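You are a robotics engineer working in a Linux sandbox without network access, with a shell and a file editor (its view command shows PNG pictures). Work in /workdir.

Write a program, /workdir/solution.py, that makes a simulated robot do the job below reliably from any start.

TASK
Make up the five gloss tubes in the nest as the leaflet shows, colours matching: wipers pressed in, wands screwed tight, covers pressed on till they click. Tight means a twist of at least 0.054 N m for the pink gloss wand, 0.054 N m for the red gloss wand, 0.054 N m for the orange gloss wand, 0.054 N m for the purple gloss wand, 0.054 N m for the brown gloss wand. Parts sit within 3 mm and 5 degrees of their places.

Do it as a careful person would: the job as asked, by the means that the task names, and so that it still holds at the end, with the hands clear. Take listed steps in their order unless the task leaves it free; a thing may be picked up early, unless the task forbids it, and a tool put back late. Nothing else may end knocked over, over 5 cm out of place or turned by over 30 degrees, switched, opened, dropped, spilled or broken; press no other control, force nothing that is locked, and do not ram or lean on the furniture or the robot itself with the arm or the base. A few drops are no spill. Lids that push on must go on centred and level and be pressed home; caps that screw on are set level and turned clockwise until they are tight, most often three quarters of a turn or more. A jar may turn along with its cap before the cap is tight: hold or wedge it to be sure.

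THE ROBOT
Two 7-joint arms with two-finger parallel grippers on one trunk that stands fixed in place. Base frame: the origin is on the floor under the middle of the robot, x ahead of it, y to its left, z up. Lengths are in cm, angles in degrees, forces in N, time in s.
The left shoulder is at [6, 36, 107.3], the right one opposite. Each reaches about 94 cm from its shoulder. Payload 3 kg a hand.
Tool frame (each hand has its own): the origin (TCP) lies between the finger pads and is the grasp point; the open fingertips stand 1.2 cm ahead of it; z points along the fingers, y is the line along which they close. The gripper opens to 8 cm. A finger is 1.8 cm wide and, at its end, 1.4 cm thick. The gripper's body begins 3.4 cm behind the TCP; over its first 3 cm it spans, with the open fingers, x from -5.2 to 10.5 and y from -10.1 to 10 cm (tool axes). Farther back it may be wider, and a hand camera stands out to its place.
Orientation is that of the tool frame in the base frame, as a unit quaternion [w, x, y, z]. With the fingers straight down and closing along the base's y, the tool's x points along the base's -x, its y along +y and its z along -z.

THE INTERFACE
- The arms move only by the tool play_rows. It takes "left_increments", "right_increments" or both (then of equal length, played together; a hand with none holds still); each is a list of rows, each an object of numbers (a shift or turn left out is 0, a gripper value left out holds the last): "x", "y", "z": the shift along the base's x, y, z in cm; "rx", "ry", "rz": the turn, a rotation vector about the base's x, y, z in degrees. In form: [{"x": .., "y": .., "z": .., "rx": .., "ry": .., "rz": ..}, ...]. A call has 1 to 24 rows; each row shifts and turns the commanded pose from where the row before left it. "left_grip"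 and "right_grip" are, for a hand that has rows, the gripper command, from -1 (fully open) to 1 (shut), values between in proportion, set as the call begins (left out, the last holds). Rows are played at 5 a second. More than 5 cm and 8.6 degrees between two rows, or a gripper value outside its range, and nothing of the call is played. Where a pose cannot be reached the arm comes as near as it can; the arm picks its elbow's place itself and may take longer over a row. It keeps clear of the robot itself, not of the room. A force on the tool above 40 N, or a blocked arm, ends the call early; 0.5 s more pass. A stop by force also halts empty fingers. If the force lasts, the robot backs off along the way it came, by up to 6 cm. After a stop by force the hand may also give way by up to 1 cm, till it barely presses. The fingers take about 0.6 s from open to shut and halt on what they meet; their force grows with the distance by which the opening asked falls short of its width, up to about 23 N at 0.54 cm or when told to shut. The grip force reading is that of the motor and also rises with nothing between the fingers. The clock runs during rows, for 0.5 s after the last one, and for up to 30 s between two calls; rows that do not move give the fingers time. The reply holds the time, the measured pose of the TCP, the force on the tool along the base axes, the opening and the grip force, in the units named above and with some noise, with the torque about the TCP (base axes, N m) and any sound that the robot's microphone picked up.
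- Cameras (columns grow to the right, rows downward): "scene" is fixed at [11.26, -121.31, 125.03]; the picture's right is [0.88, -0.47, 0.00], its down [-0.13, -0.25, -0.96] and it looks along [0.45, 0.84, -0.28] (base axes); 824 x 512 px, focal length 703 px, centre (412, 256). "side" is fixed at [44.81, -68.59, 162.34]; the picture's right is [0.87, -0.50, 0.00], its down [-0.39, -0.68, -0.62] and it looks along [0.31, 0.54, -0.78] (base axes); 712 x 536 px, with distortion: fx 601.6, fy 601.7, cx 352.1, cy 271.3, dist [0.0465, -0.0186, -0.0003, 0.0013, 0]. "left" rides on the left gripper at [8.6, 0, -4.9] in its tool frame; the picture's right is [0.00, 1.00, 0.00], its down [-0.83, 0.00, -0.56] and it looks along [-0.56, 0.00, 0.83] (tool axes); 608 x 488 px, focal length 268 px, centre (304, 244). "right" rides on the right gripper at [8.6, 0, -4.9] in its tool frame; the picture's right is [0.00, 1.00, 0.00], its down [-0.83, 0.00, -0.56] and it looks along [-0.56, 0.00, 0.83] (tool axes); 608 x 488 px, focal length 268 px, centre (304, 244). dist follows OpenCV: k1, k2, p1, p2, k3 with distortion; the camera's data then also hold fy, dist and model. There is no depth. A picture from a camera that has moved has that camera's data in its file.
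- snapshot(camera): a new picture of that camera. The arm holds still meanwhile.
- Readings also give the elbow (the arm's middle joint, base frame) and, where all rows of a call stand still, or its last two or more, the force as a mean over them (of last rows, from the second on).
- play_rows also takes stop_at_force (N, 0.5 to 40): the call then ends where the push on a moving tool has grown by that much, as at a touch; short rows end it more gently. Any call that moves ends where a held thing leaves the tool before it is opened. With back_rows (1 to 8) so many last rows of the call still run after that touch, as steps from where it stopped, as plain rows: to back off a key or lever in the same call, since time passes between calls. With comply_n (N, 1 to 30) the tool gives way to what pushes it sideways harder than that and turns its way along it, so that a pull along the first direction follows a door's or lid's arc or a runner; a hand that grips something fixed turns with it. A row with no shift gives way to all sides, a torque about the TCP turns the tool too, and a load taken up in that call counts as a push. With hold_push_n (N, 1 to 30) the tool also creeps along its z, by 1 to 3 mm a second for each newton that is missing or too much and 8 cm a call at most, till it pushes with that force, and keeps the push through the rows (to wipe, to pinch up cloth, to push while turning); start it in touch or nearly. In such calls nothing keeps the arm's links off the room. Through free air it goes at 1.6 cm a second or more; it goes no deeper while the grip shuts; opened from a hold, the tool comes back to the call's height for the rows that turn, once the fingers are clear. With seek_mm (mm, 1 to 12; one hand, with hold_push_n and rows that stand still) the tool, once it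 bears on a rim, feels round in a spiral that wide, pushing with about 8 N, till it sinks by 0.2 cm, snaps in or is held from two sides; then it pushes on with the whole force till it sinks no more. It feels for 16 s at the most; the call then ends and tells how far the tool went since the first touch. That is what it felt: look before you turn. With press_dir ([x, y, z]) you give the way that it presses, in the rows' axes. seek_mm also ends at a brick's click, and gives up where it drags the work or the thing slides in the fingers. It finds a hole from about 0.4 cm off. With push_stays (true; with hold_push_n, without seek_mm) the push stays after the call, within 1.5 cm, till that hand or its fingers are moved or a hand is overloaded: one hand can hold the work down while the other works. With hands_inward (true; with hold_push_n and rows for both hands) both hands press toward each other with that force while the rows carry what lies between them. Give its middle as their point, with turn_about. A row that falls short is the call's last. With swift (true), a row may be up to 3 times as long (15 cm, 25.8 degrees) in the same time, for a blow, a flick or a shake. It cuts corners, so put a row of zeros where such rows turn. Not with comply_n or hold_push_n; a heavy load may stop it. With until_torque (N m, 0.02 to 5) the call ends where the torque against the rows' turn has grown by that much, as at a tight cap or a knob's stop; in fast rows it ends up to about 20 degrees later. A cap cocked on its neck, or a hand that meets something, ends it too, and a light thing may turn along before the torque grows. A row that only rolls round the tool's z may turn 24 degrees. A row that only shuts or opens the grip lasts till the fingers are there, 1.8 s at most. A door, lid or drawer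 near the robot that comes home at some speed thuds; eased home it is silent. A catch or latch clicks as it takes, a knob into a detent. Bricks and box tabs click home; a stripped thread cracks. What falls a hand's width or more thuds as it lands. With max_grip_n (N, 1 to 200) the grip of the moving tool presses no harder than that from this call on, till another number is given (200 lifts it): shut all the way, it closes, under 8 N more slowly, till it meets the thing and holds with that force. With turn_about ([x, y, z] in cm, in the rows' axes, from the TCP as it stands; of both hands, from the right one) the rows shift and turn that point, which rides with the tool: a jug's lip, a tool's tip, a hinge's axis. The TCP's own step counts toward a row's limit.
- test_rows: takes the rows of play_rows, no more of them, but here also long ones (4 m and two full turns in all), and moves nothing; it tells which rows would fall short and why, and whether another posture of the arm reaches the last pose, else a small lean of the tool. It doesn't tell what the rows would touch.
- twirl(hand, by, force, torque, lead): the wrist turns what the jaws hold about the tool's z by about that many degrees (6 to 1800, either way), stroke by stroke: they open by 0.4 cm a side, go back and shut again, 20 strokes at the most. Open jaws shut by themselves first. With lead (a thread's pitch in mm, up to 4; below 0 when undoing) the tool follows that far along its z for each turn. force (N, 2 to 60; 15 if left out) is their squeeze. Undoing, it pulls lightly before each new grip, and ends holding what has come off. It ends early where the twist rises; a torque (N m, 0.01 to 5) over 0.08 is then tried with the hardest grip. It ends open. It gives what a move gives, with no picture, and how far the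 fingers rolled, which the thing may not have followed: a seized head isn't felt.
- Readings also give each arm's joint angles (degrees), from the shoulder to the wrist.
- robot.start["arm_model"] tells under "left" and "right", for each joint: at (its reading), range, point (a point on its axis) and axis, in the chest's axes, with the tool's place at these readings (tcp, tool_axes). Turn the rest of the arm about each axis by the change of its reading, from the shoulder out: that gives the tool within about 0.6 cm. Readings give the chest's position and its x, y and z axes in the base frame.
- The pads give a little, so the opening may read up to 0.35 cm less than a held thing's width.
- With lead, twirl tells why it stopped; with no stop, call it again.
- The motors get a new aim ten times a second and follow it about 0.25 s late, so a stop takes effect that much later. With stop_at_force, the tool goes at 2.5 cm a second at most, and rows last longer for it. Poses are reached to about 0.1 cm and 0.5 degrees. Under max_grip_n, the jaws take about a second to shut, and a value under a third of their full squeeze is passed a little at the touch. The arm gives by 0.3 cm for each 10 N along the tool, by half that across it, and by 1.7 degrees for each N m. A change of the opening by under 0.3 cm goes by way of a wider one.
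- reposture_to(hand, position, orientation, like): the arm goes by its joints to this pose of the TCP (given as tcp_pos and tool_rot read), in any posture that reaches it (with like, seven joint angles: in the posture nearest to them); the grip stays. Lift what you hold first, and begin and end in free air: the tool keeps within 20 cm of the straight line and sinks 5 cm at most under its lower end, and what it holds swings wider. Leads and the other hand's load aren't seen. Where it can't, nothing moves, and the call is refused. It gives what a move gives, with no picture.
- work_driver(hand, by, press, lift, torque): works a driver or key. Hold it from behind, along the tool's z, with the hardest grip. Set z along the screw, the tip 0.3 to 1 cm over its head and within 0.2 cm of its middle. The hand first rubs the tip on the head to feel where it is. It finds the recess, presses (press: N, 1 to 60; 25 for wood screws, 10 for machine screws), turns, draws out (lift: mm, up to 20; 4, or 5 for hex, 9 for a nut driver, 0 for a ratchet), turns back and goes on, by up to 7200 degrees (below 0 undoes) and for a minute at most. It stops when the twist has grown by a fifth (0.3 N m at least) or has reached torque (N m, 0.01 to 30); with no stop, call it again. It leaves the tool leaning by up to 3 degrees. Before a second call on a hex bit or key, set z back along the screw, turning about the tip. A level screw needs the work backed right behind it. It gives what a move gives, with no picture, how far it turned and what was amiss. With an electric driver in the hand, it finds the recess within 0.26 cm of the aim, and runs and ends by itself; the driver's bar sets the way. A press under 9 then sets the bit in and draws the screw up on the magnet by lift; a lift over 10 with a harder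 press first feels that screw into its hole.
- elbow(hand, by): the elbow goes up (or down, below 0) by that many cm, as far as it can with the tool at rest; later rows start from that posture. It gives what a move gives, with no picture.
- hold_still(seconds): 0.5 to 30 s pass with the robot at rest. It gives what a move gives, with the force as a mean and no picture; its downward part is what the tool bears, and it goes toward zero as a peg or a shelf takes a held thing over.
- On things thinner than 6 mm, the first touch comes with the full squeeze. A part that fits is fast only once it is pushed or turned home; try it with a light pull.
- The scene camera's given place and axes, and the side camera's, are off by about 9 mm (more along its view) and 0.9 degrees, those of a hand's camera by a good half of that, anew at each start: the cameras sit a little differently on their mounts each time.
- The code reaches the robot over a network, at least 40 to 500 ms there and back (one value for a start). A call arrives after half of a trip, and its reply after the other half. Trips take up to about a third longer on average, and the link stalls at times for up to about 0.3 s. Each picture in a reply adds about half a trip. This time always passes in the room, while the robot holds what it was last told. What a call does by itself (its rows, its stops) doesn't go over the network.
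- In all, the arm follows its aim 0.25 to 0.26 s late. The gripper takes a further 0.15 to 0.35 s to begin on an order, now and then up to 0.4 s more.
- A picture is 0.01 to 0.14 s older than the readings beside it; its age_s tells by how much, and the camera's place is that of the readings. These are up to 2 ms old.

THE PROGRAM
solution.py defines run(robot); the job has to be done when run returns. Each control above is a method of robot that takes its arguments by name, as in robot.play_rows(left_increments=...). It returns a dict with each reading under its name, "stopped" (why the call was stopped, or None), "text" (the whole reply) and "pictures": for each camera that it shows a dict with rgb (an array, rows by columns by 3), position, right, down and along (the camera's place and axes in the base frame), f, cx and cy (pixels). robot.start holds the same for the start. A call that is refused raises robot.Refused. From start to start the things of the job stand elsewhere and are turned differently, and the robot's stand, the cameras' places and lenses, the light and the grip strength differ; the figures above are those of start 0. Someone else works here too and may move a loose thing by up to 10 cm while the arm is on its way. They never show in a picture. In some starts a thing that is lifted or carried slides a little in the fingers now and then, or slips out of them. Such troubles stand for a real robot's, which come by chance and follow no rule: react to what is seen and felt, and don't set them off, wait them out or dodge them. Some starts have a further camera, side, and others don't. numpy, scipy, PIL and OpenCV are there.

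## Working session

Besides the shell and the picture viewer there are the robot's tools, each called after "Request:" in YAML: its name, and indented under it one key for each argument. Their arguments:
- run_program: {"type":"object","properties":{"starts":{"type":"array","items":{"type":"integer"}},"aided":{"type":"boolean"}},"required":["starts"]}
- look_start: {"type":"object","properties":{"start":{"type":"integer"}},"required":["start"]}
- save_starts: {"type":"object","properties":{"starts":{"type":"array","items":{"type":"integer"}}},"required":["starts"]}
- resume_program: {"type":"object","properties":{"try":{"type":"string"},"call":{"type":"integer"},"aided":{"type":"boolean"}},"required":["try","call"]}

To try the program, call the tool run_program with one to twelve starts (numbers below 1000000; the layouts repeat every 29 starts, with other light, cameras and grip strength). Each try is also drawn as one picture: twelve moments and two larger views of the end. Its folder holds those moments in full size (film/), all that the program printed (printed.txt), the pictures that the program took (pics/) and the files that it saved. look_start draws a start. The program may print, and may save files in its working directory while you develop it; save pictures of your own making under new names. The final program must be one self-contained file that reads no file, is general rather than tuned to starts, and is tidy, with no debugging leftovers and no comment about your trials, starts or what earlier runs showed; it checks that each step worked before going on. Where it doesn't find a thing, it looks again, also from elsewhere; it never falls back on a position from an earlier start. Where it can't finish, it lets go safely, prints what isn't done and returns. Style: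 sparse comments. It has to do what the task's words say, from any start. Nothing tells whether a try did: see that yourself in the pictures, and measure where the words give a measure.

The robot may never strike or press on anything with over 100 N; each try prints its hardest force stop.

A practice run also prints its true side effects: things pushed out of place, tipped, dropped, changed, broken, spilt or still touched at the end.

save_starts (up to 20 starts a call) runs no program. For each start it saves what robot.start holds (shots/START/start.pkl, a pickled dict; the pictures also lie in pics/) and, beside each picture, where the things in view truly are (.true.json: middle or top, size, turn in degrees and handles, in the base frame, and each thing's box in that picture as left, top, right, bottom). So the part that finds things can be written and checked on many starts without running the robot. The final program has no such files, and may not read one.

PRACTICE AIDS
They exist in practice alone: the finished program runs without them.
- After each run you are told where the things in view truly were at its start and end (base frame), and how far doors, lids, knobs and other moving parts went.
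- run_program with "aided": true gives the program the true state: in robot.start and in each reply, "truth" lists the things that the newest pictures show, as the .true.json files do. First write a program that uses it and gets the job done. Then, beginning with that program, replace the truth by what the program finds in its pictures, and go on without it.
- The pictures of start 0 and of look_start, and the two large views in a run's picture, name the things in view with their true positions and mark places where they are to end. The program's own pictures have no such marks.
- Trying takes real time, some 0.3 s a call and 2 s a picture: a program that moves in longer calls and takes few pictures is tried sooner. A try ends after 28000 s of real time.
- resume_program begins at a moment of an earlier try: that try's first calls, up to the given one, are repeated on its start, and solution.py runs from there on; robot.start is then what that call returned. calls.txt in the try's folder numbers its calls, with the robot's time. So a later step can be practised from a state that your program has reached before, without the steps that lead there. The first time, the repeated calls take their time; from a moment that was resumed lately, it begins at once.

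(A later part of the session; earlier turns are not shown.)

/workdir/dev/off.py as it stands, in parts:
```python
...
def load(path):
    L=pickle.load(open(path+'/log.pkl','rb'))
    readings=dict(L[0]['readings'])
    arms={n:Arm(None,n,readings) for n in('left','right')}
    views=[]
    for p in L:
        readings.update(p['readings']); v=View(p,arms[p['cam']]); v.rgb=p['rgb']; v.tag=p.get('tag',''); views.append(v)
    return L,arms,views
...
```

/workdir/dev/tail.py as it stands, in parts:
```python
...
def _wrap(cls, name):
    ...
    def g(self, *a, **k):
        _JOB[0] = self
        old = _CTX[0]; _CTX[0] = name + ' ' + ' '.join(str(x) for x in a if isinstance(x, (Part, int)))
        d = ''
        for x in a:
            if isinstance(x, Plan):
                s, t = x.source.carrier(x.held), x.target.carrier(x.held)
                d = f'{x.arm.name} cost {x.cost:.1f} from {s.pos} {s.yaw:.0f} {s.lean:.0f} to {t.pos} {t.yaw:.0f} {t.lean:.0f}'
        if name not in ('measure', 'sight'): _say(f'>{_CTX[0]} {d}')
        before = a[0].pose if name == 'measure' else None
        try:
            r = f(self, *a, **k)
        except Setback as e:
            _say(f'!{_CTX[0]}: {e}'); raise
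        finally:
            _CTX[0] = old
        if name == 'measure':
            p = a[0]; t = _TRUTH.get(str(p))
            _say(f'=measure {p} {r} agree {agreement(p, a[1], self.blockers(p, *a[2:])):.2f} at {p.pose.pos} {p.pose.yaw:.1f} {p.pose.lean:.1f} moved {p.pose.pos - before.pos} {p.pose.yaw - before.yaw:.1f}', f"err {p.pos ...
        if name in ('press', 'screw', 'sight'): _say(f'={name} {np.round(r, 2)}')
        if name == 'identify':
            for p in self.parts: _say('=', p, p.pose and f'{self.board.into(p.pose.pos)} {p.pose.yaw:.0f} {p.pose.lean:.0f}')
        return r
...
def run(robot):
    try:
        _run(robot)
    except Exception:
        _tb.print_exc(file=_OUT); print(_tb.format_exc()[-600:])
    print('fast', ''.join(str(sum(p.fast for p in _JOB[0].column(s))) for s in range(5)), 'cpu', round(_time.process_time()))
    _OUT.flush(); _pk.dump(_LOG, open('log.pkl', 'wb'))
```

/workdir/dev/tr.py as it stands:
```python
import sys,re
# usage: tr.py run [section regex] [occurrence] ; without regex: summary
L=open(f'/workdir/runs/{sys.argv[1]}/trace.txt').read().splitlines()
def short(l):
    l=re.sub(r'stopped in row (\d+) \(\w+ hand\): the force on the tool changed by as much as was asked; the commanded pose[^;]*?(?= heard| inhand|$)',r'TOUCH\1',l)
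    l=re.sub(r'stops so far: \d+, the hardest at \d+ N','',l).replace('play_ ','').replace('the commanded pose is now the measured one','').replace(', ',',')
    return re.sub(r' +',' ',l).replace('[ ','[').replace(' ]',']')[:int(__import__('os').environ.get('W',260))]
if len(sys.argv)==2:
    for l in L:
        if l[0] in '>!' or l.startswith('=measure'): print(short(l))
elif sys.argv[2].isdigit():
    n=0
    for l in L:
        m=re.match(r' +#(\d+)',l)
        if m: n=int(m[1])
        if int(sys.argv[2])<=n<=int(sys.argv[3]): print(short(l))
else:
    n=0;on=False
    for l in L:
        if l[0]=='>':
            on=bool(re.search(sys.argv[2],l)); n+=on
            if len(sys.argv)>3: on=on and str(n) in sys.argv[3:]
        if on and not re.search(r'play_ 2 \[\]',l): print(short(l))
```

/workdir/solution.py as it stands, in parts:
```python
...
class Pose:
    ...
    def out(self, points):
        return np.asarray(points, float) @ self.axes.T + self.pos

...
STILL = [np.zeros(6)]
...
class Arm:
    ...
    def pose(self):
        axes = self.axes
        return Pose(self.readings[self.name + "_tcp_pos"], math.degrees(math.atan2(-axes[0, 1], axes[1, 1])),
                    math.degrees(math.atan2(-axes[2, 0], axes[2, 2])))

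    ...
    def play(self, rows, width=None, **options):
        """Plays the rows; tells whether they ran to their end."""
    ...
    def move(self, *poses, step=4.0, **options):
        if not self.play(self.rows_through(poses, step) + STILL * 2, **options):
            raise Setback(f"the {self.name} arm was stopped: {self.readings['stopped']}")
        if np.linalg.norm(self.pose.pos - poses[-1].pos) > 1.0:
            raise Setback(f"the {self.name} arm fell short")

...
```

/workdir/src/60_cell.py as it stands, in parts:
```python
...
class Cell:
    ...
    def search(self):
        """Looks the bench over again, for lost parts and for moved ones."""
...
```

Request:
run_program:
  starts: [29,30,35,44,47,49,53,57]
  aided: true

```text
start 29: the program ran to its end; ended at 964 s after 549 calls; force stops 0; side effects: none; picture: runs/015_start29/film.png
truly, at the start (base frame, cm): pink gloss tube middle [64.0, 2.5, 79.6], turned 45.0 degrees; red gloss tube middle [58.9, 27.1, 78.7], turned 9.0 degrees; orange gloss tube middle [52.2, -19.1, 78.7], turned -18.0 degrees; purple gloss tube middle [55.9, -3.7, 79.6], turned -119.0 degrees; brown gloss tube middle [58.2, -12.0, 79.6], turned 124.0 degrees; wiper middle [60.5, 18.5, 77.7], turned 90.0 degrees; pink gloss wand middle [75.5, -32.5, 80.2], turned 90.0 degrees; pink cover middle [90.2, -42.2, 76.1], turned -86.0 degrees; wiper middle [65.5, 18.5, 77.7], turned 90.0 degrees; red gloss wand middle [60.5, -32.5, 80.2], turned 90.0 degrees; red cover middle [83.2, -10.9, 77.6], turned -103.0 degrees; wiper middle [70.5, 18.5, 77.7], turned 90.0 degrees; orange gloss wand middle [80.5, -32.5, 80.2], turned 90.0 degrees; orange cover middle [65.4, -36.3, 77.6], turned -59.0 degrees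; wiper middle [75.5, 18.5, 77.7], turned 90.0 degrees; purple gloss wand middle [65.5, -32.5, 80.2], turned 90.0 degrees
truly, at the end (base frame, cm): pink gloss tube middle [72.5, -1.0, 80.4], turned 0.0 degrees; red gloss tube middle [72.5, -6.0, 80.4], turned 0.0 degrees; orange gloss tube middle [72.5, -10.9, 80.4], turned 0.0 degrees; purple gloss tube middle [72.5, -16.0, 80.4], turned -90.0 degrees; brown gloss tube middle [72.5, -21.0, 80.4], turned 88.0 degrees; wiper middle [72.5, -21.0, 83.7], turned 56.0 degrees; pink gloss wand middle [75.5, -32.5, 80.2], turned 90.0 degrees; pink cover middle [90.2, -42.2, 76.1], turned -86.0 degrees; wiper middle [72.5, -16.0, 83.7], turned 105.0 degrees; red gloss wand middle [60.5, -32.5, 80.2], turned 90.0 degrees; red cover middle [83.2, -10.9, 77.6], turned -103.0 degrees; wiper middle [72.5, -10.9, 83.7], turned 133.0 degrees; orange gloss wand middle [80.5, -32.5, 80.2], turned 90.0 degrees; orange cover middle [65.4, -36.3, 77.6], turned -59.0 degrees; wiper middle [72.5, -6.0, 83.7], turned 112.0 degrees; purple gloss wand middle [65.5, -32.5, 80.2], turned 90.0 degrees
nc(a, 'round', decimals=decimals, out=out)
    return _wrapit(obj, method, *args, **kwds)
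    result = getattr(arr, method)(*args, **kwds)
numpy._core._exceptions._UFuncOutputCastingError: Cannot cast ufunc 'multiply' output from dtype('float64') to dtype('bool') with casting rule 'same_kind'

fast 22222 cpu 39

start 30: the program ran to its end; ended at 1091 s after 626 calls; force stops 0; side effects: none; picture: runs/015_start30/film.png
truly, at the start (base frame, cm): pink gloss tube middle [74.3, -10.6, 79.6], turned -67.0 degrees; red gloss tube middle [74.9, 15.3, 79.6], turned 99.0 degrees; orange gloss tube middle [46.8, 2.2, 79.6], turned -141.0 degrees; purple gloss tube middle [56.4, 19.6, 79.6], turned -74.0 degrees; brown gloss tube middle [50.4, 10.4, 79.6], turned 18.0 degrees; wiper middle [50.5, 23.5, 77.7], turned 90.0 degrees; pink gloss wand middle [65.5, -27.5, 80.2], turned 90.0 degrees; pink cover middle [52.3, -36.9, 77.6], turned -38.0 degrees; wiper middle [55.5, 23.5, 77.7], turned 90.0 degrees; red gloss wand middle [50.5, -27.5, 80.2], turned 90.0 degrees; red cover middle [55.0, -44.0, 76.7], turned 52.0 degrees; wiper middle [60.5, 23.5, 77.7], turned 90.0 degrees; orange gloss wand middle [70.5, -27.5, 80.2], turned 90.0 degrees; orange cover middle [63.1, -46.7, 76.7], turned 19.0 degrees; wiper middle [65.5, 23.5, 77.7], turned 90.0 degrees; purple gloss wand middle [55.5, -27.5, 80.2], turned 90.0 degrees
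truly, at the end (base frame, cm): pink gloss tube middle [62.5, 4.0, 80.4], turned 0.0 degrees; red gloss tube middle [62.5, -1.0, 80.4], turned 0.0 degrees; orange gloss tube middle [62.5, -6.0, 80.4], turned 180.0 degrees; purple gloss tube middle [62.5, -11.0, 80.4], turned -90.0 degrees; brown gloss tube middle [62.5, -16.0, 80.4], turned -2.0 degrees; wiper middle [62.5, -16.0, 83.7], turned 58.0 degrees; pink gloss wand middle [65.5, -27.5, 80.2], turned 90.0 degrees; pink cover middle [52.3, -36.9, 77.6], turned -38.0 degrees; wiper middle [57.3, 12.5, 76.5], turned 162.0 degrees; red gloss wand middle [50.5, -27.5, 80.2], turned 90.0 degrees; red cover middle [55.0, -44.0, 76.7], turned 52.0 degrees; wiper middle [62.5, -6.0, 83.7], turned 104.0 degrees; orange gloss wand middle [70.5, -27.5, 80.2], turned 90.0 degrees; orange cover middle [63.1, -46.7, 76.7], turned 19.0 degrees; wiper middle [62.5, -1.0, 83.7], turned 104.0 degrees; purple gloss wand middle [55.5, -27.5, 80.2], turned 90.0 degrees
purple wiper: it slipped out of the fingers
purple wiper: it was not found
purple wiper: it was not found
purple wiper: it was not found
nc(a, 'round', decimals=decimals, out=out)
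    return _wrapit(obj, method, *args, **kwds)
    result = getattr(arr, method)(*args, **kwds)
numpy._core._exceptions._UFuncOutputCastingError: Cannot cast ufunc 'multiply' output from dtype('float64') to dtype('bool') with casting rule 'same_kind'

fast 22212 cpu 45

start 35: the program ran to its end; ended at 994 s after 484 calls; force stops 0; side effects: none; picture: runs/015_start35/film.png
truly, at the start (base frame, cm): pink gloss tube middle [40.9, 34.9, 76.0], turned 90.0 degrees; red gloss tube middle [38.7, 4.7, 79.6], turned -172.0 degrees; orange gloss tube middle [44.9, -2.0, 79.6], turned 88.0 degrees; purple gloss tube middle [36.4, -13.0, 79.6], turned -150.0 degrees; brown gloss tube middle [32.5, 18.8, 78.7], turned 54.0 degrees; wiper middle [40.5, 23.5, 77.7], turned 90.0 degrees; pink gloss wand middle [55.5, -27.5, 80.2], turned 90.0 degrees; pink cover middle [35.8, -6.4, 77.6], turned -163.0 degrees; wiper middle [45.5, 23.5, 77.7], turned 90.0 degrees; red gloss wand middle [40.5, -27.5, 80.2], turned 90.0 degrees; red cover middle [63.1, -11.0, 77.6], turned -124.0 degrees; wiper middle [50.5, 23.5, 77.7], turned 90.0 degrees; orange gloss wand middle [60.5, -27.5, 80.2], turned 90.0 degrees; orange cover middle [55.0, -32.1, 77.6], turned -48.0 degrees; wiper middle [55.5, 23.5, 77.7], turned 90.0 degrees; purple gloss wand middle [45.5, -27.5, 80.2], turned 90.0 degrees
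truly, at the end (base frame, cm): pink gloss tube middle [52.5, 4.0, 80.4], turned 180.0 degrees; red gloss tube middle [52.5, -1.0, 80.4], turned 180.0 degrees; orange gloss tube middle [52.5, -6.0, 80.4], turned 90.0 degrees; purple gloss tube middle [52.5, -11.0, 80.4], turned -180.0 degrees; brown gloss tube middle [52.5, -16.0, 80.4], turned -2.0 degrees; wiper middle [52.5, -11.0, 83.7], turned 46.0 degrees; pink gloss wand middle [55.5, -27.5, 80.2], turned 90.0 degrees; pink cover middle [35.8, -6.4, 77.6], turned -163.0 degrees; wiper middle [52.5, -16.0, 83.7], turned 75.0 degrees; red gloss wand middle [40.5, -27.5, 80.2], turned 90.0 degrees; red cover middle [63.1, -11.0, 77.6], turned -124.0 degrees; wiper middle [52.5, -6.0, 83.7], turned 85.0 degrees; orange gloss wand middle [60.5, -27.5, 80.2], turned 90.0 degrees; orange cover middle [55.0, -32.1, 77.6], turned -48.0 degrees; wiper middle [52.5, -1.0, 83.7], turned 89.0 degrees; purple gloss wand middle [45.5, -27.5, 80.2], turned 90.0 degrees
pink tube: no hand can get at it
nc(a, 'round', decimals=decimals, out=out)
    return _wrapit(obj, method, *args, **kwds)
    result = getattr(arr, method)(*args, **kwds)
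numpy._core._exceptions._UFuncOutputCastingError: Cannot cast ufunc 'multiply' output from dtype('float64') to dtype('bool') with casting rule 'same_kind'

fast 22222 cpu 41

start 44: the program ran to its end; ended at 873 s after 475 calls; force stops 0; side effects: none; picture: runs/015_start44/film.png
truly, at the start (base frame, cm): pink gloss tube middle [84.5, -11.2, 78.1], turned 178.0 degrees; red gloss tube middle [75.6, 1.4, 79.6], turned -156.0 degrees; orange gloss tube middle [57.3, -12.3, 79.6], turned 179.0 degrees; purple gloss tube middle [68.1, 27.4, 78.7], turned -131.0 degrees; brown gloss tube middle [50.5, -10.7, 79.6], turned -180.0 degrees; wiper middle [55.5, 18.5, 77.7], turned 90.0 degrees; pink gloss wand middle [70.5, -32.5, 80.2], turned 90.0 degrees; pink cover middle [50.9, -29.6, 77.6], turned -130.0 degrees; wiper middle [60.5, 18.5, 77.7], turned 90.0 degrees; red gloss wand middle [55.5, -32.5, 80.2], turned 90.0 degrees; red cover middle [55.8, -25.8, 77.6], turned 139.0 degrees; wiper middle [65.5, 18.5, 77.7], turned 90.0 degrees; orange gloss wand middle [75.5, -32.5, 80.2], turned 90.0 degrees; orange cover middle [67.1, -45.1, 77.6], turned -15.0 degrees; wiper middle [70.5, 18.5, 77.7], turned 90.0 degrees; purple gloss wand middle [60.5, -32.5, 80.2], turned 90.0 degrees
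truly, at the end (base frame, cm): pink gloss tube middle [67.5, -1.0, 80.4], turned -180.0 degrees; red gloss tube middle [67.5, -6.0, 80.4], turned -90.0 degrees; orange gloss tube middle [67.5, -11.0, 80.4], turned -90.0 degrees; purple gloss tube middle [67.5, -16.0, 80.4], turned -180.0 degrees; brown gloss tube middle [67.5, -21.0, 80.4], turned -92.0 degrees; wiper middle [67.5, -21.0, 83.7], turned 58.0 degrees; pink gloss wand middle [70.5, -32.5, 80.2], turned 90.0 degrees; pink cover middle [50.9, -29.6, 77.6], turned -130.0 degrees; wiper middle [67.5, -16.0, 83.7], turned 60.0 degrees; red gloss wand middle [55.5, -32.5, 80.2], turned 90.0 degrees; red cover middle [55.8, -25.8, 77.6], turned 139.0 degrees; wiper middle [67.5, -11.0, 83.7], turned 107.0 degrees; orange gloss wand middle [75.5, -32.5, 80.2], turned 90.0 degrees; orange cover middle [67.1, -45.1, 77.6], turned -15.0 degrees; wiper middle [67.5, -6.0, 83.7], turned 109.0 degrees; purple gloss wand middle [60.5, -32.5, 80.2], turned 90.0 degrees
nc(a, 'round', decimals=decimals, out=out)
    return _wrapit(obj, method, *args, **kwds)
    result = getattr(arr, method)(*args, **kwds)
numpy._core._exceptions._UFuncOutputCastingError: Cannot cast ufunc 'multiply' output from dtype('float64') to dtype('bool') with casting rule 'same_kind'

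fast 22222 cpu 38

start 47: the program ran to its end; ended at 781 s after 482 calls; force stops 0; side effects: none; picture: runs/015_start47/film.png
truly, at the start (base frame, cm): pink gloss tube middle [49.6, 26.1, 78.7], turned 67.0 degrees; red gloss tube middle [53.8, 5.7, 79.6], turned 124.0 degrees; orange gloss tube middle [74.5, 0.6, 78.1], turned 90.0 degrees; purple gloss tube middle [41.8, 13.0, 79.6], turned 50.0 degrees; brown gloss tube middle [38.0, 17.0, 78.7], turned 164.0 degrees; wiper middle [45.5, 18.5, 77.7], turned 90.0 degrees; pink gloss wand middle [60.5, -32.5, 80.2], turned 90.0 degrees; pink cover middle [65.2, -45.5, 77.6], turned 82.0 degrees; wiper middle [50.5, 18.5, 77.7], turned 90.0 degrees; red gloss wand middle [45.5, -32.5, 80.2], turned 90.0 degrees; red cover middle [43.4, -52.3, 76.7], turned -87.0 degrees; wiper middle [55.5, 18.5, 77.7], turned 90.0 degrees; orange gloss wand middle [65.5, -32.5, 80.2], turned 90.0 degrees; orange cover middle [45.3, -47.7, 76.1], turned -180.0 degrees; wiper middle [60.5, 18.5, 77.7], turned 90.0 degrees; purple gloss wand middle [50.5, -32.5, 80.2], turned 90.0 degrees
truly, at the end (base frame, cm): pink gloss tube middle [57.5, -1.0, 80.4], turned 0.0 degrees; red gloss tube middle [57.5, -6.0, 80.4], turned 90.0 degrees; orange gloss tube middle [57.5, -11.0, 80.4], turned 90.0 degrees; purple gloss tube middle [57.5, -16.0, 80.4], turned 0.0 degrees; brown gloss tube middle [57.5, -21.0, 80.4], turned 88.0 degrees; wiper middle [57.5, -11.0, 83.7], turned 74.0 degrees; pink gloss wand middle [60.5, -32.5, 80.2], turned 90.0 degrees; pink cover middle [65.2, -45.5, 77.6], turned 82.0 degrees; wiper middle [57.5, -16.0, 83.7], turned 60.0 degrees; red gloss wand middle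 [45.5, -32.5, 80.2], turned 90.0 degrees; red cover middle [43.4, -52.3, 76.7], turned -87.0 degrees; wiper middle [57.5, -21.0, 83.7], turned 59.0 degrees; orange gloss wand middle [65.5, -32.5, 80.2], turned 90.0 degrees; orange cover middle [45.3, -47.7, 76.1], turned -180.0 degrees; wiper middle [57.5, -6.0, 83.7], turned 91.0 degrees; purple gloss wand middle [50.5, -32.5, 80.2], turned 90.0 degrees
nc(a, 'round', decimals=decimals, out=out)
    return _wrapit(obj, method, *args, **kwds)
    result = getattr(arr, method)(*args, **kwds)
numpy._core._exceptions._UFuncOutputCastingError: Cannot cast ufunc 'multiply' output from dtype('float64') to dtype('bool') with casting rule 'same_kind'

fast 22222 cpu 38

start 49: the program ran to its end; ended at 966 s after 544 calls; force stops 0; side effects: none; picture: runs/015_start49/film.png
truly, at the start (base frame, cm): pink gloss tube middle [84.5, -11.3, 78.1], turned -93.0 degrees; red gloss tube middle [58.6, -8.4, 79.6], turned -108.0 degrees; orange gloss tube middle [61.2, 20.4, 78.7], turned -154.0 degrees; purple gloss tube middle [53.9, 21.0, 78.7], turned 165.0 degrees; brown gloss tube middle [48.1, -16.1, 78.7], turned -59.0 degrees; wiper middle [55.5, 13.5, 77.7], turned 90.0 degrees; pink gloss wand middle [70.5, -37.5, 80.2], turned 90.0 degrees; pink cover middle [54.4, -44.2, 77.6], turned 20.0 degrees; wiper middle [60.5, 13.5, 77.7], turned 90.0 degrees; red gloss wand middle [55.5, -37.5, 80.2], turned 90.0 degrees; red cover middle [53.8, -25.6, 77.6], turned 2.0 degrees; wiper middle [65.5, 13.5, 77.7], turned 90.0 degrees; orange gloss wand middle [75.5, -37.5, 80.2], turned 90.0 degrees; orange cover middle [46.9, -24.3, 76.7], turned -167.0 degrees; wiper middle [70.5, 13.5, 77.7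], turned 90.0 degrees; purple gloss wand middle [60.5, -37.5, 80.2], turned 90.0 degrees
truly, at the end (base frame, cm): pink gloss tube middle [67.5, -6.0, 80.4], turned -180.0 degrees; red gloss tube middle [67.5, -11.0, 80.4], turned -90.0 degrees; orange gloss tube middle [67.5, -16.0, 80.4], turned 180.0 degrees; purple gloss tube middle [67.5, -21.0, 80.4], turned 90.0 degrees; brown gloss tube middle [67.5, -26.0, 80.4], turned -2.0 degrees; wiper middle [67.5, -26.0, 83.7], turned 61.0 degrees; pink gloss wand middle [70.5, -37.5, 80.2], turned 90.0 degrees; pink cover middle [54.4, -44.2, 77.6], turned 20.0 degrees; wiper middle [67.5, -16.0, 83.7], turned 51.0 degrees; red gloss wand middle [55.5, -37.5, 80.2], turned 90.0 degrees; red cover middle [53.8, -25.6, 77.6], turned 2.0 degrees; wiper middle [67.5, -11.0, 83.7], turned 111.0 degrees; orange gloss wand middle [75.5, -37.5, 80.2], turned 90.0 degrees; orange cover middle [46.9, -24.3, 76.7], turned -167.0 degrees; wiper middle [67.5, -6.0, 83.7], turned 106.0 degrees; purple gloss wand middle [60.5, -37.5, 80.2], turned 90.0 degrees
purple wiper: it would not go in
nc(a, 'round', decimals=decimals, out=out)
    return _wrapit(obj, method, *args, **kwds)
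    result = getattr(arr, method)(*args, **kwds)
numpy._core._exceptions._UFuncOutputCastingError: Cannot cast ufunc 'multiply' output from dtype('float64') to dtype('bool') with casting rule 'same_kind'

fast 22222 cpu 39

start 53: the program ran to its end; ended at 851 s after 443 calls; force stops 0; side effects: none; picture: runs/015_start53/film.png
truly, at the start (base frame, cm): pink gloss tube middle [42.8, -11.6, 78.7], turned 119.0 degrees; red gloss tube middle [62.1, 32.6, 78.7], turned -91.0 degrees; orange gloss tube middle [54.2, -6.5, 79.6], turned 99.0 degrees; purple gloss tube middle [43.1, 22.6, 78.7], turned 66.0 degrees; brown gloss tube middle [71.3, 5.2, 79.6], turned -11.0 degrees; wiper middle [50.5, 23.5, 77.7], turned 90.0 degrees; pink gloss wand middle [65.5, -27.5, 80.2], turned 90.0 degrees; pink cover middle [69.3, -16.3, 77.6], turned -137.0 degrees; wiper middle [55.5, 23.5, 77.7], turned 90.0 degrees; red gloss wand middle [50.5, -27.5, 80.2], turned 90.0 degrees; red cover middle [60.0, -38.8, 77.6], turned 6.0 degrees; wiper middle [60.5, 23.5, 77.7], turned 90.0 degrees; orange gloss wand middle [70.5, -27.5, 80.2], turned 90.0 degrees; orange cover middle [43.5, -42.3, 76.1], turned -42.0 degrees; wiper middle [65.5, 23.5, 77.7], turned 90.0 degrees; purple gloss wand middle [55.5, -27.5, 80.2], turned 90.0 degrees
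truly, at the end (base frame, cm): pink gloss tube middle [62.5, 4.0, 80.4], turned 90.0 degrees; red gloss tube middle [62.5, -1.0, 80.4], turned -90.0 degrees; orange gloss tube middle [62.5, -6.0, 80.4], turned 90.0 degrees; purple gloss tube middle [62.5, -11.0, 80.4], turned 90.0 degrees; brown gloss tube middle [62.5, -16.0, 80.4], turned -2.0 degrees; wiper middle [62.5, -16.0, 83.7], turned 61.0 degrees; pink gloss wand middle [65.5, -27.5, 80.2], turned 90.0 degrees; pink cover middle [69.3, -16.3, 77.6], turned -137.0 degrees; wiper middle [62.5, -11.0, 83.7], turned 90.0 degrees; red gloss wand middle [50.5, -27.5, 80.2], turned 90.0 degrees; red cover middle [60.0, -38.8, 77.6], turned 6.0 degrees; wiper middle [62.5, -6.0, 83.7], turned 103.0 degrees; orange gloss wand middle [70.5, -27.5, 80.2], turned 90.0 degrees; orange cover middle [43.5, -42.3, 76.1], turned -42.0 degrees; wiper middle [62.5, -1.0, 83.7], turned 104.0 degrees; purple gloss wand middle [55.5, -27.5, 80.2], turned 90.0 degrees
nc(a, 'round', decimals=decimals, out=out)
    return _wrapit(obj, method, *args, **kwds)
    result = getattr(arr, method)(*args, **kwds)
numpy._core._exceptions._UFuncOutputCastingError: Cannot cast ufunc 'multiply' output from dtype('float64') to dtype('bool') with casting rule 'same_kind'

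fast 22222 cpu 37

start 57: the program ran to its end; ended at 820 s after 449 calls; force stops 0; side effects: none; picture: runs/015_start57/film.png
truly, at the start (base frame, cm): pink gloss tube middle [52.1, 20.1, 79.6], turned -177.0 degrees; red gloss tube middle [65.3, 7.2, 79.6], turned -151.0 degrees; orange gloss tube middle [56.7, 27.0, 79.6], turned 152.0 degrees; purple gloss tube middle [48.6, 28.6, 79.6], turned 160.0 degrees; brown gloss tube middle [35.7, -7.6, 79.6], turned 12.0 degrees; wiper middle [40.5, 23.5, 77.7], turned 90.0 degrees; pink gloss wand middle [55.5, -27.5, 80.2], turned 90.0 degrees; pink cover middle [32.8, -30.8, 76.1], turned -90.0 degrees; wiper middle [45.5, 23.5, 77.7], turned 90.0 degrees; red gloss wand middle [40.5, -27.5, 80.2], turned 90.0 degrees; red cover middle [46.2, -5.7, 77.6], turned -46.0 degrees; wiper middle [50.5, 23.5, 77.7], turned 90.0 degrees; orange gloss wand middle [60.5, -27.5, 80.2], turned 90.0 degrees; orange cover middle [34.5, -43.7, 76.7], turned 177.0 degrees; wiper middle [55.5, 23.5, 77.7], turned 90.0 degrees; purple gloss wand middle [45.5, -27.5, 80.2], turned 90.0 degrees
truly, at the end (base frame, cm): pink gloss tube middle [52.5, 4.0, 80.4], turned 180.0 degrees; red gloss tube middle [52.5, -1.0, 80.4], turned -90.0 degrees; orange gloss tube middle [52.5, -6.0, 80.4], turned -180.0 degrees; purple gloss tube middle [52.5, -11.0, 80.4], turned 90.0 degrees; brown gloss tube middle [52.5, -16.0, 80.4], turned -2.0 degrees; wiper middle [52.5, -11.0, 83.7], turned 75.0 degrees; pink gloss wand middle [55.5, -27.5, 80.2], turned 90.0 degrees; pink cover middle [32.8, -30.8, 76.1], turned -90.0 degrees; wiper middle [52.5, -16.0, 83.7], turned 82.0 degrees; red gloss wand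 middle [40.5, -27.5, 80.2], turned 90.0 degrees; red cover middle [46.2, -5.7, 77.6], turned -46.0 degrees; wiper middle [52.5, -6.0, 83.7], turned 90.0 degrees; orange gloss wand middle [60.5, -27.5, 80.2], turned 90.0 degrees; orange cover middle [34.5, -43.7, 76.7], turned 177.0 degrees; wiper middle [52.5, -1.0, 83.7], turned 92.0 degrees; purple gloss wand middle [45.5, -27.5, 80.2], turned 90.0 degrees
nc(a, 'round', decimals=decimals, out=out)
    return _wrapit(obj, method, *args, **kwds)
    result = getattr(arr, method)(*args, **kwds)
numpy._core._exceptions._UFuncOutputCastingError: Cannot cast ufunc 'multiply' output from dtype('float64') to dtype('bool') with casting rule 'same_kind'

fast 22222 cpu 42
```

```bash
cd /workdir && sed -i 's/np.round(r, 2)/np.round(np.float64(r), 2)/; s/print(_tb.format_exc()\[-600:\])/print(_tb.format_exc()[-200:])/' dev/tail.py && cat > dev/ev.py <<'E'
import sys,re,glob,numpy as np
# events: setbacks, true moves, jumps of the in-hand truth, tries per insertion
for d in sorted(glob.glob(f'/workdir/runs/{sys.argv[1]}*')):
    print('==',d.split('/')[-1]); ctx='';prev=None;tries=[]
    for l in open(d+'/trace.txt'):
        l=l.rstrip()
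        if not l: continue
        if l[0]=='>':
            ctx=l[1:26]
            if l.startswith('>pick'): prev=None
        if l[0]=='!' and not (ctx.startswith(('screw','press')) and 'MOVED' in l and ' '.join(ctx.split()[1:3]) in l): print('  ',l[:170])
        m=re.search(r'#(\d+) .*inhand \[(.*?)\] tilt (\d+)',l)
        if m:
            v=np.array(m[2].split(),float)
            if np.abs(v-(0 if prev is None else prev)).max()>.19: print('   inhand',m[1],ctx,prev,v,'tilt',m[3],'TOUCH' if 'stopped' in l else '')
            prev=v
        if l.startswith('=measure') and 'err' in l:
            e=np.array(re.search(r'err \[(.*?)\]',l)[1].split(),float)
            if np.abs(e).max()>.13: print('  ',re.sub(' +',' ',l)[:170])
        if 'heard' in l and 'heard: snap' not in l: print('   SOUND',ctx,l[:12],l[l.index('heard'):][:60])
E
python dev/ev.py 015; W=260 python dev/tr.py 015_start44 screw
```

```text
== 015_start29
   =measure red tube True agree 0.95 at [72.47 -6.14 76.65] -0.3 0.0 moved [ 0.01 -0.08 -0. ] -0.3 err [-0.03 -0.14 -0.05]
== 015_start30
   SOUND insert white wiper 3 left    #269 t475 heard: thud stopped in row 10 (left hand): the held thing le
   !insert white wiper 3: it slipped out of the fingers
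== 015_start35
== 015_start44
== 015_start47
== 015_start49
   !insert white wiper 3: it would not go in
   =measure red tube True agree 0.93 at [ 67.52 -11.05 76.73] 0.3 0.0 moved [ 0.02 -0.05 -0. ] 0.3 err [ 0.02 -0.15 0.03]
== 015_start53
== 015_start57
>screw brown wand 
 #454 t790.9 r 5 [0.32499999999999996] [67.47 -21.03 87.94] 59.9 -0.1 F[-0.4,0.8,0.7] T-0.02 o2.76 
 #455 t792.9 r 6 [5] [67.48 -20.95 86.1] 59.9 -0.1 F[-0.6,0.2,0.3] T-0.01 o2.76 
 #456 t794.7 r 5 [5] [67.51 -20.99 85.1] 59.9 -0.1 F[0.4,0.8,-0.3] T0.02 o2.76 
 #457 t845.2 r twirl 0 [900,15,0.08,2.8] [67.57 -20.96 84.73] -62.8 -0.0 F[-0.5,-0.8,0.7] T-0.01 o2.85 fingers rolled: 672.0 strokes: 6 stopped: the twist at the wrist rose to the torque asked for 
 #458 still [-0.01,0.0,0.02]
 #459 still [-0.03,0.01,-0.04]
 #460 still [0.03,0.01,0.0]
 #461 t852.3 r 6 [12,1.0] [67.57 -20.96 84.73] -62.8 -0.0 F[0.3,-0.1,0.2] T0.0 o1.77 
 #462 t853.7 r 3 [] [67.57 -20.99 84.73] -65.5 -0.0 F[-0.8,-0.8,-1.0] T0.07 o1.77 
 #463 still [0.02,0.02,0.05]
 #464 still [-0.05,-0.03,0.04]
 #465 still [-0.01,0.01,0.08]
 #466 t859.0 r 3 [] [67.55 -20.98 84.73] -68.8 -0.0 F[-0.7,-0.8,0.0] T0.09 o1.77 
 #467 still [0.05,0.03,0.06]
 #468 still [0.02,0.0,0.03]
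 #469 still [0.04,-0.04,0.07]
 #470 t864.3 r 3 [] [67.55 -20.99 84.73] -71.7 0.1 F[-0.9,-0.2,-0.1] T0.1 o1.78 
 #471 still [0.03,-0.04,0.09]
 #472 still [0.01,-0.03,0.12]
 #473 still [0.0,-0.04,0.08]
 #474 t870.7 r 6 [200,0.32499999999999996] [67.55 -20.99 84.73] -71.7 0.1 F[0.0,-0.2,-0.3] T0.02 o2.71 
 #475 t872.5 r 5 [] [67.51 -20.97 87.99] -71.7 0.1 F[0.4,0.6,0.3] T0.0 o2.71 
Traceback (most recent call last):
 File "solution.py",line 1322,in run
 _run(robot)
 ~~~~^^^^^^^
 File "solution.py",line 1242,in run
 Job(robot).work()
 ~~~~~~~~~~~~~~~^^
 File "solution.py",line 1304,in g
 r = f(self,*a,**k)
 File "solution.py",line 1233,in work
 self.fasten(self.column(slot)[-1])
 ~~~~~~~~~~~^^^^^^^^^^^^^^^^^^^^^^^
 File "solution.py",line 1176,in fasten
 if kind is WAND and not self.screw(part):
 ~~~~~~~~~~^^^^^^
 File "solution.py",line 1312,in g
 if name in ('press','screw','sight'): _say(f'={name} {np.round(r,2)}')
 ~~~~~~~~^^^^^^
numpy._core._exceptions._UFuncOutputCastingError: Cannot cast ufunc 'multiply' output from dtype('float64') to dtype('bool') with casting rule 'same_kind'
```

```bash
cd /workdir && W=330 python dev/tr.py 015_start30 262 272; W=170 python dev/tr.py 015_start49 "insert white wiper 3" 1 | head -40; grep -h "^=press" runs/015*/trace.txt | sort | uniq -c | awk '{printf "%s:%s ",$3,$1}'; echo; grep -h "^=sight" runs/015_start{29,49}/trace.txt | tr -s ' \n' ' '
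```

```text
 #262 t463.7 l 15 [5] [55.32 23.59 79.57] -90.2 0.0 F[0.0,-0.2,0.3] T-0.01 o2.21 
 #263 t465.6 l 5 [5] [55.36 23.55 78.92] -90.2 0.0 F[-0.3,0.2,-0.6] T0.01 o2.21 
 #264 t468.2 l 6 [15,1.0] [55.43 23.58 78.9] -90.2 0.0 F[0.3,0.3,-0.2] T-0.02 o1.26 
 #265 pic 56
 #266 t470.6 l 6 [] [55.32 23.5 80.21] -90.2 0.0 F[-0.4,-0.4,-0.1] T-0.02 o1.26 inhand [0.09 -0.02 -0.06] tilt 0
 #267 t472.8 l 7 [] [55.45 23.61 87.27] -90.2 0.0 F[0.5,-0.9,-0.3] T-0.02 o1.26 inhand [0.09 0.05 -0.02] tilt 0
>insert white wiper 3 left cost 0.3 from [55.45 23.55 78.95] 270 0 to [62.48 -10.95 85.3] 270 0
 #269 t475.8 l 15 [] [59.72 -3.41 87.08] -89.7 0.2 F[0.1,-2.1,-1.1] T-0.01 o0.0 heard: thud stopped in row 10 (left hand): the held thing left the tool; 
!insert white wiper 3: it slipped out of the fingers
>recover 
 #270 t477.2 l 3 [] [59.75 -3.07 87.17] -89.7 0.3 F[0.1,-0.3,0.9] T-0.01 o0.0 
 #271 t478.6 r 3 [] [37.59 -50.09 110.46] 20.4 -0.1 F[0.5,0.9,-0.6] T-0.01 o0.0 
>search 
>survey 
>insert white wiper 3 right cost 0.2 from [60.5 13.51 79.01] 90 0 to [67.5 -20.99 85.36] 60 0
 #321 t553.3 r 12 [] [70.77 -14.75 87.17] 60.1 0.1 F[-0.7,0.0,0.6] T0.02 o1.27 inhand [0.04 -0.01 -0.03] tilt 1
 #322 pic 67
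 #324 t556.0 r 6 [] [67.47 -20.74 87.38] 60.1 0.1 F[-0.3,-0.7,-0.1] T0.01 o1.27 inhand [0.03 -0.02 -0.04] tilt 1
 #325 pic 68
=measure purple tube True agree 0.97 at [67.54 -21.02 76.72] -0.1 0.0 moved [0.05 -0.03 -0.] -0.1 err [-0.06 -0.02 0.02]
=sight [0.02 -0.01 0.]
 #326 t557.8 r 3 [3] [67.53 -20.85 86.8] 60.1 0.1 F[-0.2,-0.4,-0.2] T-0.01 o1.27 inhand [0.01 0.04 -0.06] tilt 1
 #327 t559.4 r 4 [3] [67.63 -20.69 86.24] 60.1 0.1 F[0.1,-0.8,0.2] T-0.03 o1.27 inhand [-0.04 0.01 0.] tilt 1
 #328 t561.5 r 10 [3] [67.67 -20.68 85.82] 60.1 -0.0 F[-0.4,-0.4,1.0] T0.01 o1.27 TOUCH7 inhand [-0.02 -0.05 0.02] tilt 1
 #329 t563.0 r 4 [] [67.68 -20.66 86.67] 60.1 0.1 F[0.2,0.0,0.4] T0.03 o1.27 inhand [-0.04 -0.05 -0.03] tilt 1
 #330 t564.2 r 2 [3] [67.64 -20.79 86.71] 60.1 0.1 F[0.0,-0.2,0.3] T0.04 o1.27 inhand [-0.05 0.02 -0.07] tilt 1
 #331 t565.8 r 4 [3] [67.63 -20.78 86.21] 60.1 -0.4 F[-0.8,0.1,0.2] T-0.01 o1.27 inhand [-0.06 0. -0.07] tilt 1
 #332 t568.0 r 9 [3] [67.69 -20.88 85.81] 60.1 -0.4 F[0.2,0.4,-1.3] T-0.02 o1.27 TOUCH7 inhand [-0.04 -0.03 -0.07] tilt 1
 #333 t569.5 r 4 [] [67.64 -20.87 86.65] 60.1 -0.4 F[-1.1,-0.3,0.2] T0.02 o1.27 inhand [-0.03 -0.08 -0.01] tilt 1
 #334 t570.8 r 2 [3] [67.63 -20.76 86.73] 60.1 0.1 F[-0.1,0.3,0.8] T0.01 o1.27 inhand [-0.07 -0.01 0.01] tilt 1
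 #335 t572.3 r 4 [3] [67.71 -20.73 86.3] 59.6 0.1 F[0.3,-0.5,1.7] T-0.01 o1.27 inhand [0. 0.01 -0.06] tilt 1
 #336 t574.6 r 10 [3] [67.7 -20.72 85.84] 59.6 0.1 F[0.2,-0.3,-0.4] T0.0 o1.27 TOUCH8 inhand [-0. -0. 0.] tilt 1
 #337 t576.1 r 4 [] [67.69 -20.75 86.63] 59.6 0.1 F[-0.4,-0.3,-0.3] T0.02 o1.27 inhand [0.03 0. -0.09] tilt 1
 #338 t577.3 r 2 [3] [67.61 -20.86 86.74] 60.1 0.1 F[0.2,0.5,0.7] T0.0 o1.27 inhand [-0.06 -0.02 -0.1] tilt 1
 #339 t578.9 r 4 [3] [67.53 -20.91 86.24] 60.1 -0.3 F[0.5,1.1,0.8] T0.0 o1.27 inhand [-0.03 0.02 0.] tilt 1
 #340 t581.1 r 9 [3] [67.51 -20.86 85.79] 60.1 -0.3 F[-1.0,-0.3,0.0] T0.0 o1.27 TOUCH8 inhand [-0.07 -0.02 -0.05] tilt 1
 #341 t582.7 r 4 [] [67.44 -20.86 86.78] 60.1 -0.0 F[-0.1,0.5,-0.1] T0.01 o1.27 inhand [-0.08 0. -0.04] tilt 1
 #342 t583.8 r 2 [3] [67.5 -20.71 86.79] 60.1 -0.0 F[-0.1,-0.6,-0.7] T-0.02 o1.27 inhand [-0.01 -0.01 -0.05] tilt 1
 #343 t585.4 r 4 [3] [67.5 -20.69 86.17] 60.1 -0.0 F[-0.8,0.2,0.5] T0.01 o1.27 inhand [-0.03 -0.02 -0.03] tilt 1
 #344 t587.1 r 9 [3] [67.6 -20.64 85.93] 60.1 -0.0 F[-0.5,-0.8,0.0] T-0.02 o1.27 TOUCH4 inhand [0.02 0.01 0.01] tilt 1
 #345 t588.6 r 4 [] [67.45 -20.78 86.66] 60.1 -0.0 F[0.0,0.5,-0.2] T-0.04 o1.27 inhand [-0.06 0.02 -0.02] tilt 1
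 #346 t589.8 r 2 [3] [67.66 -20.84 86.6] 60.1 -0.0 F[-0.3,0.1,0.0] T-0.03 o1.27 inhand [0.04 -0.03 -0.06] tilt 1
 #347 t591.2 r 3 [3] [67.64 -20.96 86.34] 60.1 -0.0 F[-1.1,0.8,-0.1] T0.01 o1.27 inhand [-0.07 0. 0.] tilt 1
 #348 t593.5 r 11 [3] [67.82 -21.03 85.96] 60.1 -0.0 F[-0.4,-0.5,1.2] T-0.01 o1.27 TOUCH8 inhand [-0. 0.02 -0.02] tilt 1
 #349 t595.1 r 4 [] [67.71 -21.05 86.68] 60.1 -0.0 F[0.5,0.6,0.1] T0.01 o1.27 inhand [-0.07 -0.03 -0.04] tilt 1
 #350 t596.2 r 2 [3] [67.66 -20.62 86.78] 60.1 -0.3 F[-0.3,0.1,-0.2] T0.0 o1.27 inhand [-0.04 0.05 -0.04] tilt 1
 #351 t597.8 r 4 [3] [67.71 -20.56 86.26] 60.1 -0.3 F[-0.9,-0.3,0.3] T-0.01 o1.27 inhand [-0.07 -0.02 -0.02] tilt 1
 #352 t600.0 r 10 [3] [67.75 -20.53 85.97] 60.1 -0.3 F[0.2,-0.2,0.9] T0.01 o1.27 TOUCH7 inhand [-0.03 0.05 -0.03] tilt 1
 #353 t601.6 r 4 [] [67.75 -20.57 86.63] 60.1 -0.0 F[0.3,-0.3,0.2] T-0.02 o1.27 inhand [-0.07 0.02 0.01] tilt 1
 #354 t602.9 r 3 [3] [67.5 -21.07 86.86] 59.6 -0.0 F[-0.1,-0.4,0.6] T0.0 o1.27 inhand [-0.05 -0.03 -0.02] tilt 1
 #355 t604.7 r 5 [3] [67.43 -21.06 86.34] 59.6 -0.0 F[-0.5,-0.2,0.0] T-0.02 o1.27 inhand [-0.07 -0.01 0.] tilt 1
 #356 t606.8 r 10 [3] [67.45 -21.06 85.96] 59.6 -0.0 F[0.8,0.6,0.3] T-0.01 o1.27 TOUCH6 inhand [-0.03 -0.08 -0.02] tilt 1
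 #357 t608.4 r 4 [] [67.48 -21.05 86.59] 59.6 -0.0 F[0.2,-0.2,-0.5] T0.04 o1.27 inhand [-0.1 0.03 -0.05] tilt 1
!insert white wiper 3: it would not go in
-0.01:2 0.0:1 0.01:4 0.02:2 0.03:1 0.04:1 0.05:4 0.06:4 0.07:13 0.08:8 0.09:10 0.1:11 0.11:8 0.12:3 0.13:2 0.14:3 0.15:1 0.16:1 
=sight [-0.01 0.03 0. ] =sight [-0. 0.03 0. ] =sight [-0. 0.02 0. ] =sight [-0. -0. 0.] =sight [-0.01 -0. 0. ] =sight [-0. 0.04 0. ] =sight [-0.02 0.04 0. ] =sight [ 0.01 -0. 0. ] =sight [ 0. -0.04 0. ] =sight [-0.01 -0.03 0. ] =sight [-0.01 0.04 0. ] =sight [0.01 0.01 0. ] =sight [0.01 0.01 0. ] =sight [0.01 0.01 0. ] =sight [0.01 0.01 0. ] =sight [0.01 0.01 0. ] =sight [0.01 0.02 0. ] =sight [ 0.02 -0.01 0. ] =sight [0.01 0.01 0. ] =sight [ 0. -0.03 0. ] =sight [ 0.01 -0.04 0. ] =sight [ 0.03 -0.03 0. ] =sight [0.01 0.01 0. ] 
```

```bash
cd /workdir && cat dev/lash_tail.py; ls runs/014_start21; head -50 runs/014_start21/*.txt | cut -c1-170 | tail -75; sed -n 325,328p runs/015_start49/calls.txt | cut -c1-300; python - <<'E'
import pickle,numpy as np
np.set_printoptions(precision=2,suppress=True)
d=pickle.load(open('/workdir/shots/0/start.pkl','rb'))['arm_model']['right']
for k,v in d.items(): print(k,np.array(v).tolist())
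E
```

```text
def run(robot):
    np.set_printoptions(precision=0,suppress=True)
    readings = dict(robot.start)
    arms = [Arm(robot, n, readings) for n in ("left", "right")]
    a=arms[0]
    arms[1].move(arms[1].rest)
    goal=Pose((62.5,-6,92),-90,0)
    a.move(goal); cmd=a.pose.pos.copy(); f=open('o.txt','w')
    def step(d,n=1,**k):
        nonlocal cmd
        a.play([dict(zip('xyz',map(float,d)))]*n+STILL,**k); cmd=cmd+np.array(d)*n
        return ','.join(f'{x:.0f}' for x in (a.pose.pos-cmd)*100)
    for ax in range(3):
        for s in (1,-1,1):
            print('xyz'[ax],s,*[step(np.eye(3)[ax]*.04*s) for i in range(6)],file=f)
    print('updown',*[step((0,0,s*.1),8) for s in (1,-1,1,-1,-1,-1,1,1,1,-1,-1)],file=f)
    print('updown guarded',*[step((0,0,s*.1),8,stop_at_force=4) for s in (1,-1,1,-1,-1,-1)],file=f)
    print('tiny',*[step((s*.002,0,0)) for s in (1,-1,1,-1,1,1)],file=f)
    print('zero',*[step((0,0,0)) for s in range(3)],file=f)
    print('down',*[step((0,0,-.1)) for s in range(14)],file=f)
    f.close()
calls.txt
film
film.png
o.txt
pics
printed.txt
solution.py
==> runs/014_start21/calls.txt <==
1 2.9 s play_rows
2 6.3 s play_rows
3 7.4 s play_rows
4 8.5 s play_rows
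5 9.5 s play_rows
6 10.6 s play_rows
7 11.7 s play_rows
8 12.8 s play_rows
9 13.8 s play_rows
10 14.9 s play_rows
11 16.0 s play_rows
12 17.1 s play_rows
13 18.1 s play_rows
14 19.2 s play_rows
15 20.3 s play_rows
16 21.4 s play_rows
17 22.4 s play_rows
18 23.5 s play_rows
19 24.6 s play_rows
20 25.6 s play_rows
21 26.7 s play_rows
22 27.8 s play_rows
23 28.8 s play_rows
24 29.9 s play_rows
25 31.0 s play_rows
26 32.1 s play_rows
27 33.1 s play_rows
28 34.2 s play_rows
29 35.3 s play_rows
30 36.4 s play_rows
31 37.4 s play_rows
32 38.5 s play_rows
33 39.5 s play_rows
34 40.6 s play_rows
35 41.7 s play_rows
36 42.8 s play_rows
37 43.8 s play_rows
38 44.9 s play_rows
39 45.9 s play_rows
40 47.0 s play_rows
41 48.1 s play_rows
42 49.1 s play_rows
43 50.2 s play_rows
44 51.3 s play_rows
45 52.4 s play_rows
46 53.5 s play_rows
47 54.5 s play_rows
48 55.6 s play_rows
49 56.7 s play_rows
50 57.8 s play_rows

==> runs/014_start21/o.txt <==
x 1 0,-8,-4 1,5,-3 -3,4,-3 -6,1,6 -1,9,7 -5,9,8
x -1 -2,8,8 -4,6,0 -2,17,-2 -7,10,-3 -3,10,-3 -3,16,-1
x 1 -8,16,-3 -12,16,-2 -12,10,-2 -16,10,-1 -7,3,-4 -11,3,-3
y 1 -2,7,-4 -6,12,-2 -7,7,-2 -11,13,-4 -12,7,4 -13,13,-2
y -1 -11,6,5 -10,10,6 -10,14,6 -7,11,5 0,6,7 -10,5,6
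y 1 -10,2,6 -10,-3,6 -10,-7,6 -6,4,6 0,12,-6 0,7,-5
z 1 -10,5,2 -10,5,-3 -9,4,2 -9,3,-3 -9,3,-7 -9,3,3
z -1 -9,3,6 -10,5,-2 -18,1,3 -18,2,6 -9,7,-3 -9,7,2
z 1 -9,6,-3 -12,5,5 -12,5,-0 -11,15,1 -8,11,2 -8,10,-0
updown -7,1,3 -4,11,3 -2,7,-3 -2,5,-6 -12,15,-10 -9,11,4 -7,-4,3 -6,14,-0 -11,21,-7 -5,11,3 -11,1,4
updown guarded -15,7,-0 -10,3,-1 -2,14,-11 -11,9,2 -14,2,4 -9,2,-6
tiny -9,2,-4 -9,2,-5 -9,2,-5 -9,2,-5 -9,2,-5 -9,2,-5
zero -9,2,-5 -9,2,-5 -9,2,-5
down -9,2,5 -10,4,4 -15,12,1 -15,12,11 -14,13,12 -14,13,12 -21,2,9 -20,3,7 -16,1,5 -17,1,6 -5,5,5 -16,2,-0 -17,0,-2 -15,0,-1

==> runs/014_start21/printed.txt <==
325 556.2 s snapshot
326 557.8 s play_rows
327 559.4 s play_rows
328 561.5 s play_rows
at [3.29, -26.51, 4.73, 143.36, 2.37, 63.09, 6.43]
range [[-164.0, 164.0], [-99.0, 99.0], [-164.0, 164.0], [6.0, 174.0], [-164.0, 164.0], [-33.0, 179.0], [-209.0, 119.0]]
point [[6.0, -36.0, 0.0], [6.0, -36.0, 0.0], [-8.08, -36.81, 28.28], [-0.77, -35.71, 31.95], [36.92, -31.1, 21.92], [36.92, -31.1, 21.92], [45.66, -30.12, 11.22]]
axis [[0.0, 0.0, 1.0], [-0.0573, 0.9984, 0.0], [-0.4456, -0.0256, 0.8949], [-0.1308, 0.9907, -0.0368], [0.8861, 0.1002, -0.4526], [-0.1123, 0.9937, 0.0], [0.0, 0.0, -1.0]]
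slides [False, False, False, False, False, False, False]
tcp [45.66, -30.12, 1.22]
tool_axes [[-1.0, -0.0004, 0.0], [-0.0004, 1.0, 0.0], [0.0, 0.0, -1.0]]
```

```bash
cd /workdir && cat > dev/lash_tail.py <<'E'

def run(robot):
    import pickle
    readings = dict(robot.start)
    arms = [Arm(robot, n, readings) for n in ("left", "right")]
    a=arms[1]
    arms[0].move(arms[0].rest)
    goal=Pose((67.5,-21,93),60,0)
    a.move(goal); cmd=np.zeros(6); out=[]
    def step(tag,d,n=1,**k):
        nonlocal cmd
        d=np.r_[d,np.zeros(6-len(d))]
        a.play([d]*n+STILL,**k); cmd=cmd+d*n
        out.append((tag,cmd.copy(),a.pose.pos,a.axes,list(readings['right_joint angles'])))
    for s in (1,-1):
        for i in range(25): step(f'y{s}',(0,.03*s,0))
    for s in (-1,1):
        for i in range(25): step(f'z{s}',(0,0,.05*s))
    for i in range(10):
        step('dn',(0,0,-.1),8,stop_at_force=3); step('up',(0,0,.4),2)
    for i in range(6):
        step('dn2',(0,0,-.1),2,stop_at_force=3); step('up2',(0,0,.2),1)
    pickle.dump((out,robot.start['arm_model']['right']),open('o.pkl','wb'))
E
cat src/*.py dev/lash_tail.py > solution.py
```

```text
(no output)
```

Request:
run_program:
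  starts: [49]
  aided: true

```text
start 49: the program ran to its end; ended at 180 s after 134 calls; force stops 0; side effects: none; picture: runs/016_start49/film.png
truly, at the start (base frame, cm): pink gloss tube middle [84.5, -11.3, 78.1], turned -93.0 degrees; red gloss tube middle [58.6, -8.4, 79.6], turned -108.0 degrees; orange gloss tube middle [61.2, 20.4, 78.7], turned -154.0 degrees; purple gloss tube middle [53.9, 21.0, 78.7], turned 165.0 degrees; brown gloss tube middle [48.1, -16.1, 78.7], turned -59.0 degrees; wiper middle [55.5, 13.5, 77.7], turned 90.0 degrees; pink gloss wand middle [70.5, -37.5, 80.2], turned 90.0 degrees; pink cover middle [54.4, -44.2, 77.6], turned 20.0 degrees; wiper middle [60.5, 13.5, 77.7], turned 90.0 degrees; red gloss wand middle [55.5, -37.5, 80.2], turned 90.0 degrees; red cover middle [53.8, -25.6, 77.6], turned 2.0 degrees; wiper middle [65.5, 13.5, 77.7], turned 90.0 degrees; orange gloss wand middle [75.5, -37.5, 80.2], turned 90.0 degrees; orange cover middle [46.9, -24.3, 76.7], turned -167.0 degrees; wiper middle [70.5, 13.5, 77.7], turned 90.0 degrees; purple gloss wand middle [60.5, -37.5, 80.2], turned 90.0 degrees
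truly, at the end (base frame, cm): pink gloss tube middle [84.5, -11.3, 78.1], turned -93.0 degrees; red gloss tube middle [58.6, -8.4, 79.6], turned -108.0 degrees; orange gloss tube middle [61.2, 20.4, 78.7], turned -154.0 degrees; purple gloss tube middle [53.9, 21.0, 78.7], turned 165.0 degrees; brown gloss tube middle [48.1, -16.1, 78.7], turned -59.0 degrees; wiper middle [55.5, 13.5, 77.7], turned 90.0 degrees; pink gloss wand middle [70.5, -37.5, 80.2], turned 90.0 degrees; pink cover middle [54.4, -44.2, 77.6], turned 20.0 degrees; wiper middle [60.5, 13.5, 77.7], turned 90.0 degrees; red gloss wand middle [55.5, -37.5, 80.2], turned 90.0 degrees; red cover middle [53.8, -25.6, 77.6], turned 2.0 degrees; wiper middle [65.5, 13.5, 77.7], turned 90.0 degrees; orange gloss wand middle [75.5, -37.5, 80.2], turned 90.0 degrees; orange cover middle [46.9, -24.3, 76.7], turned -167.0 degrees; wiper middle [70.5, 13.5, 77.7], turned 90.0 degrees; purple gloss wand middle [60.5, -37.5, 80.2], turned 90.0 degrees
```

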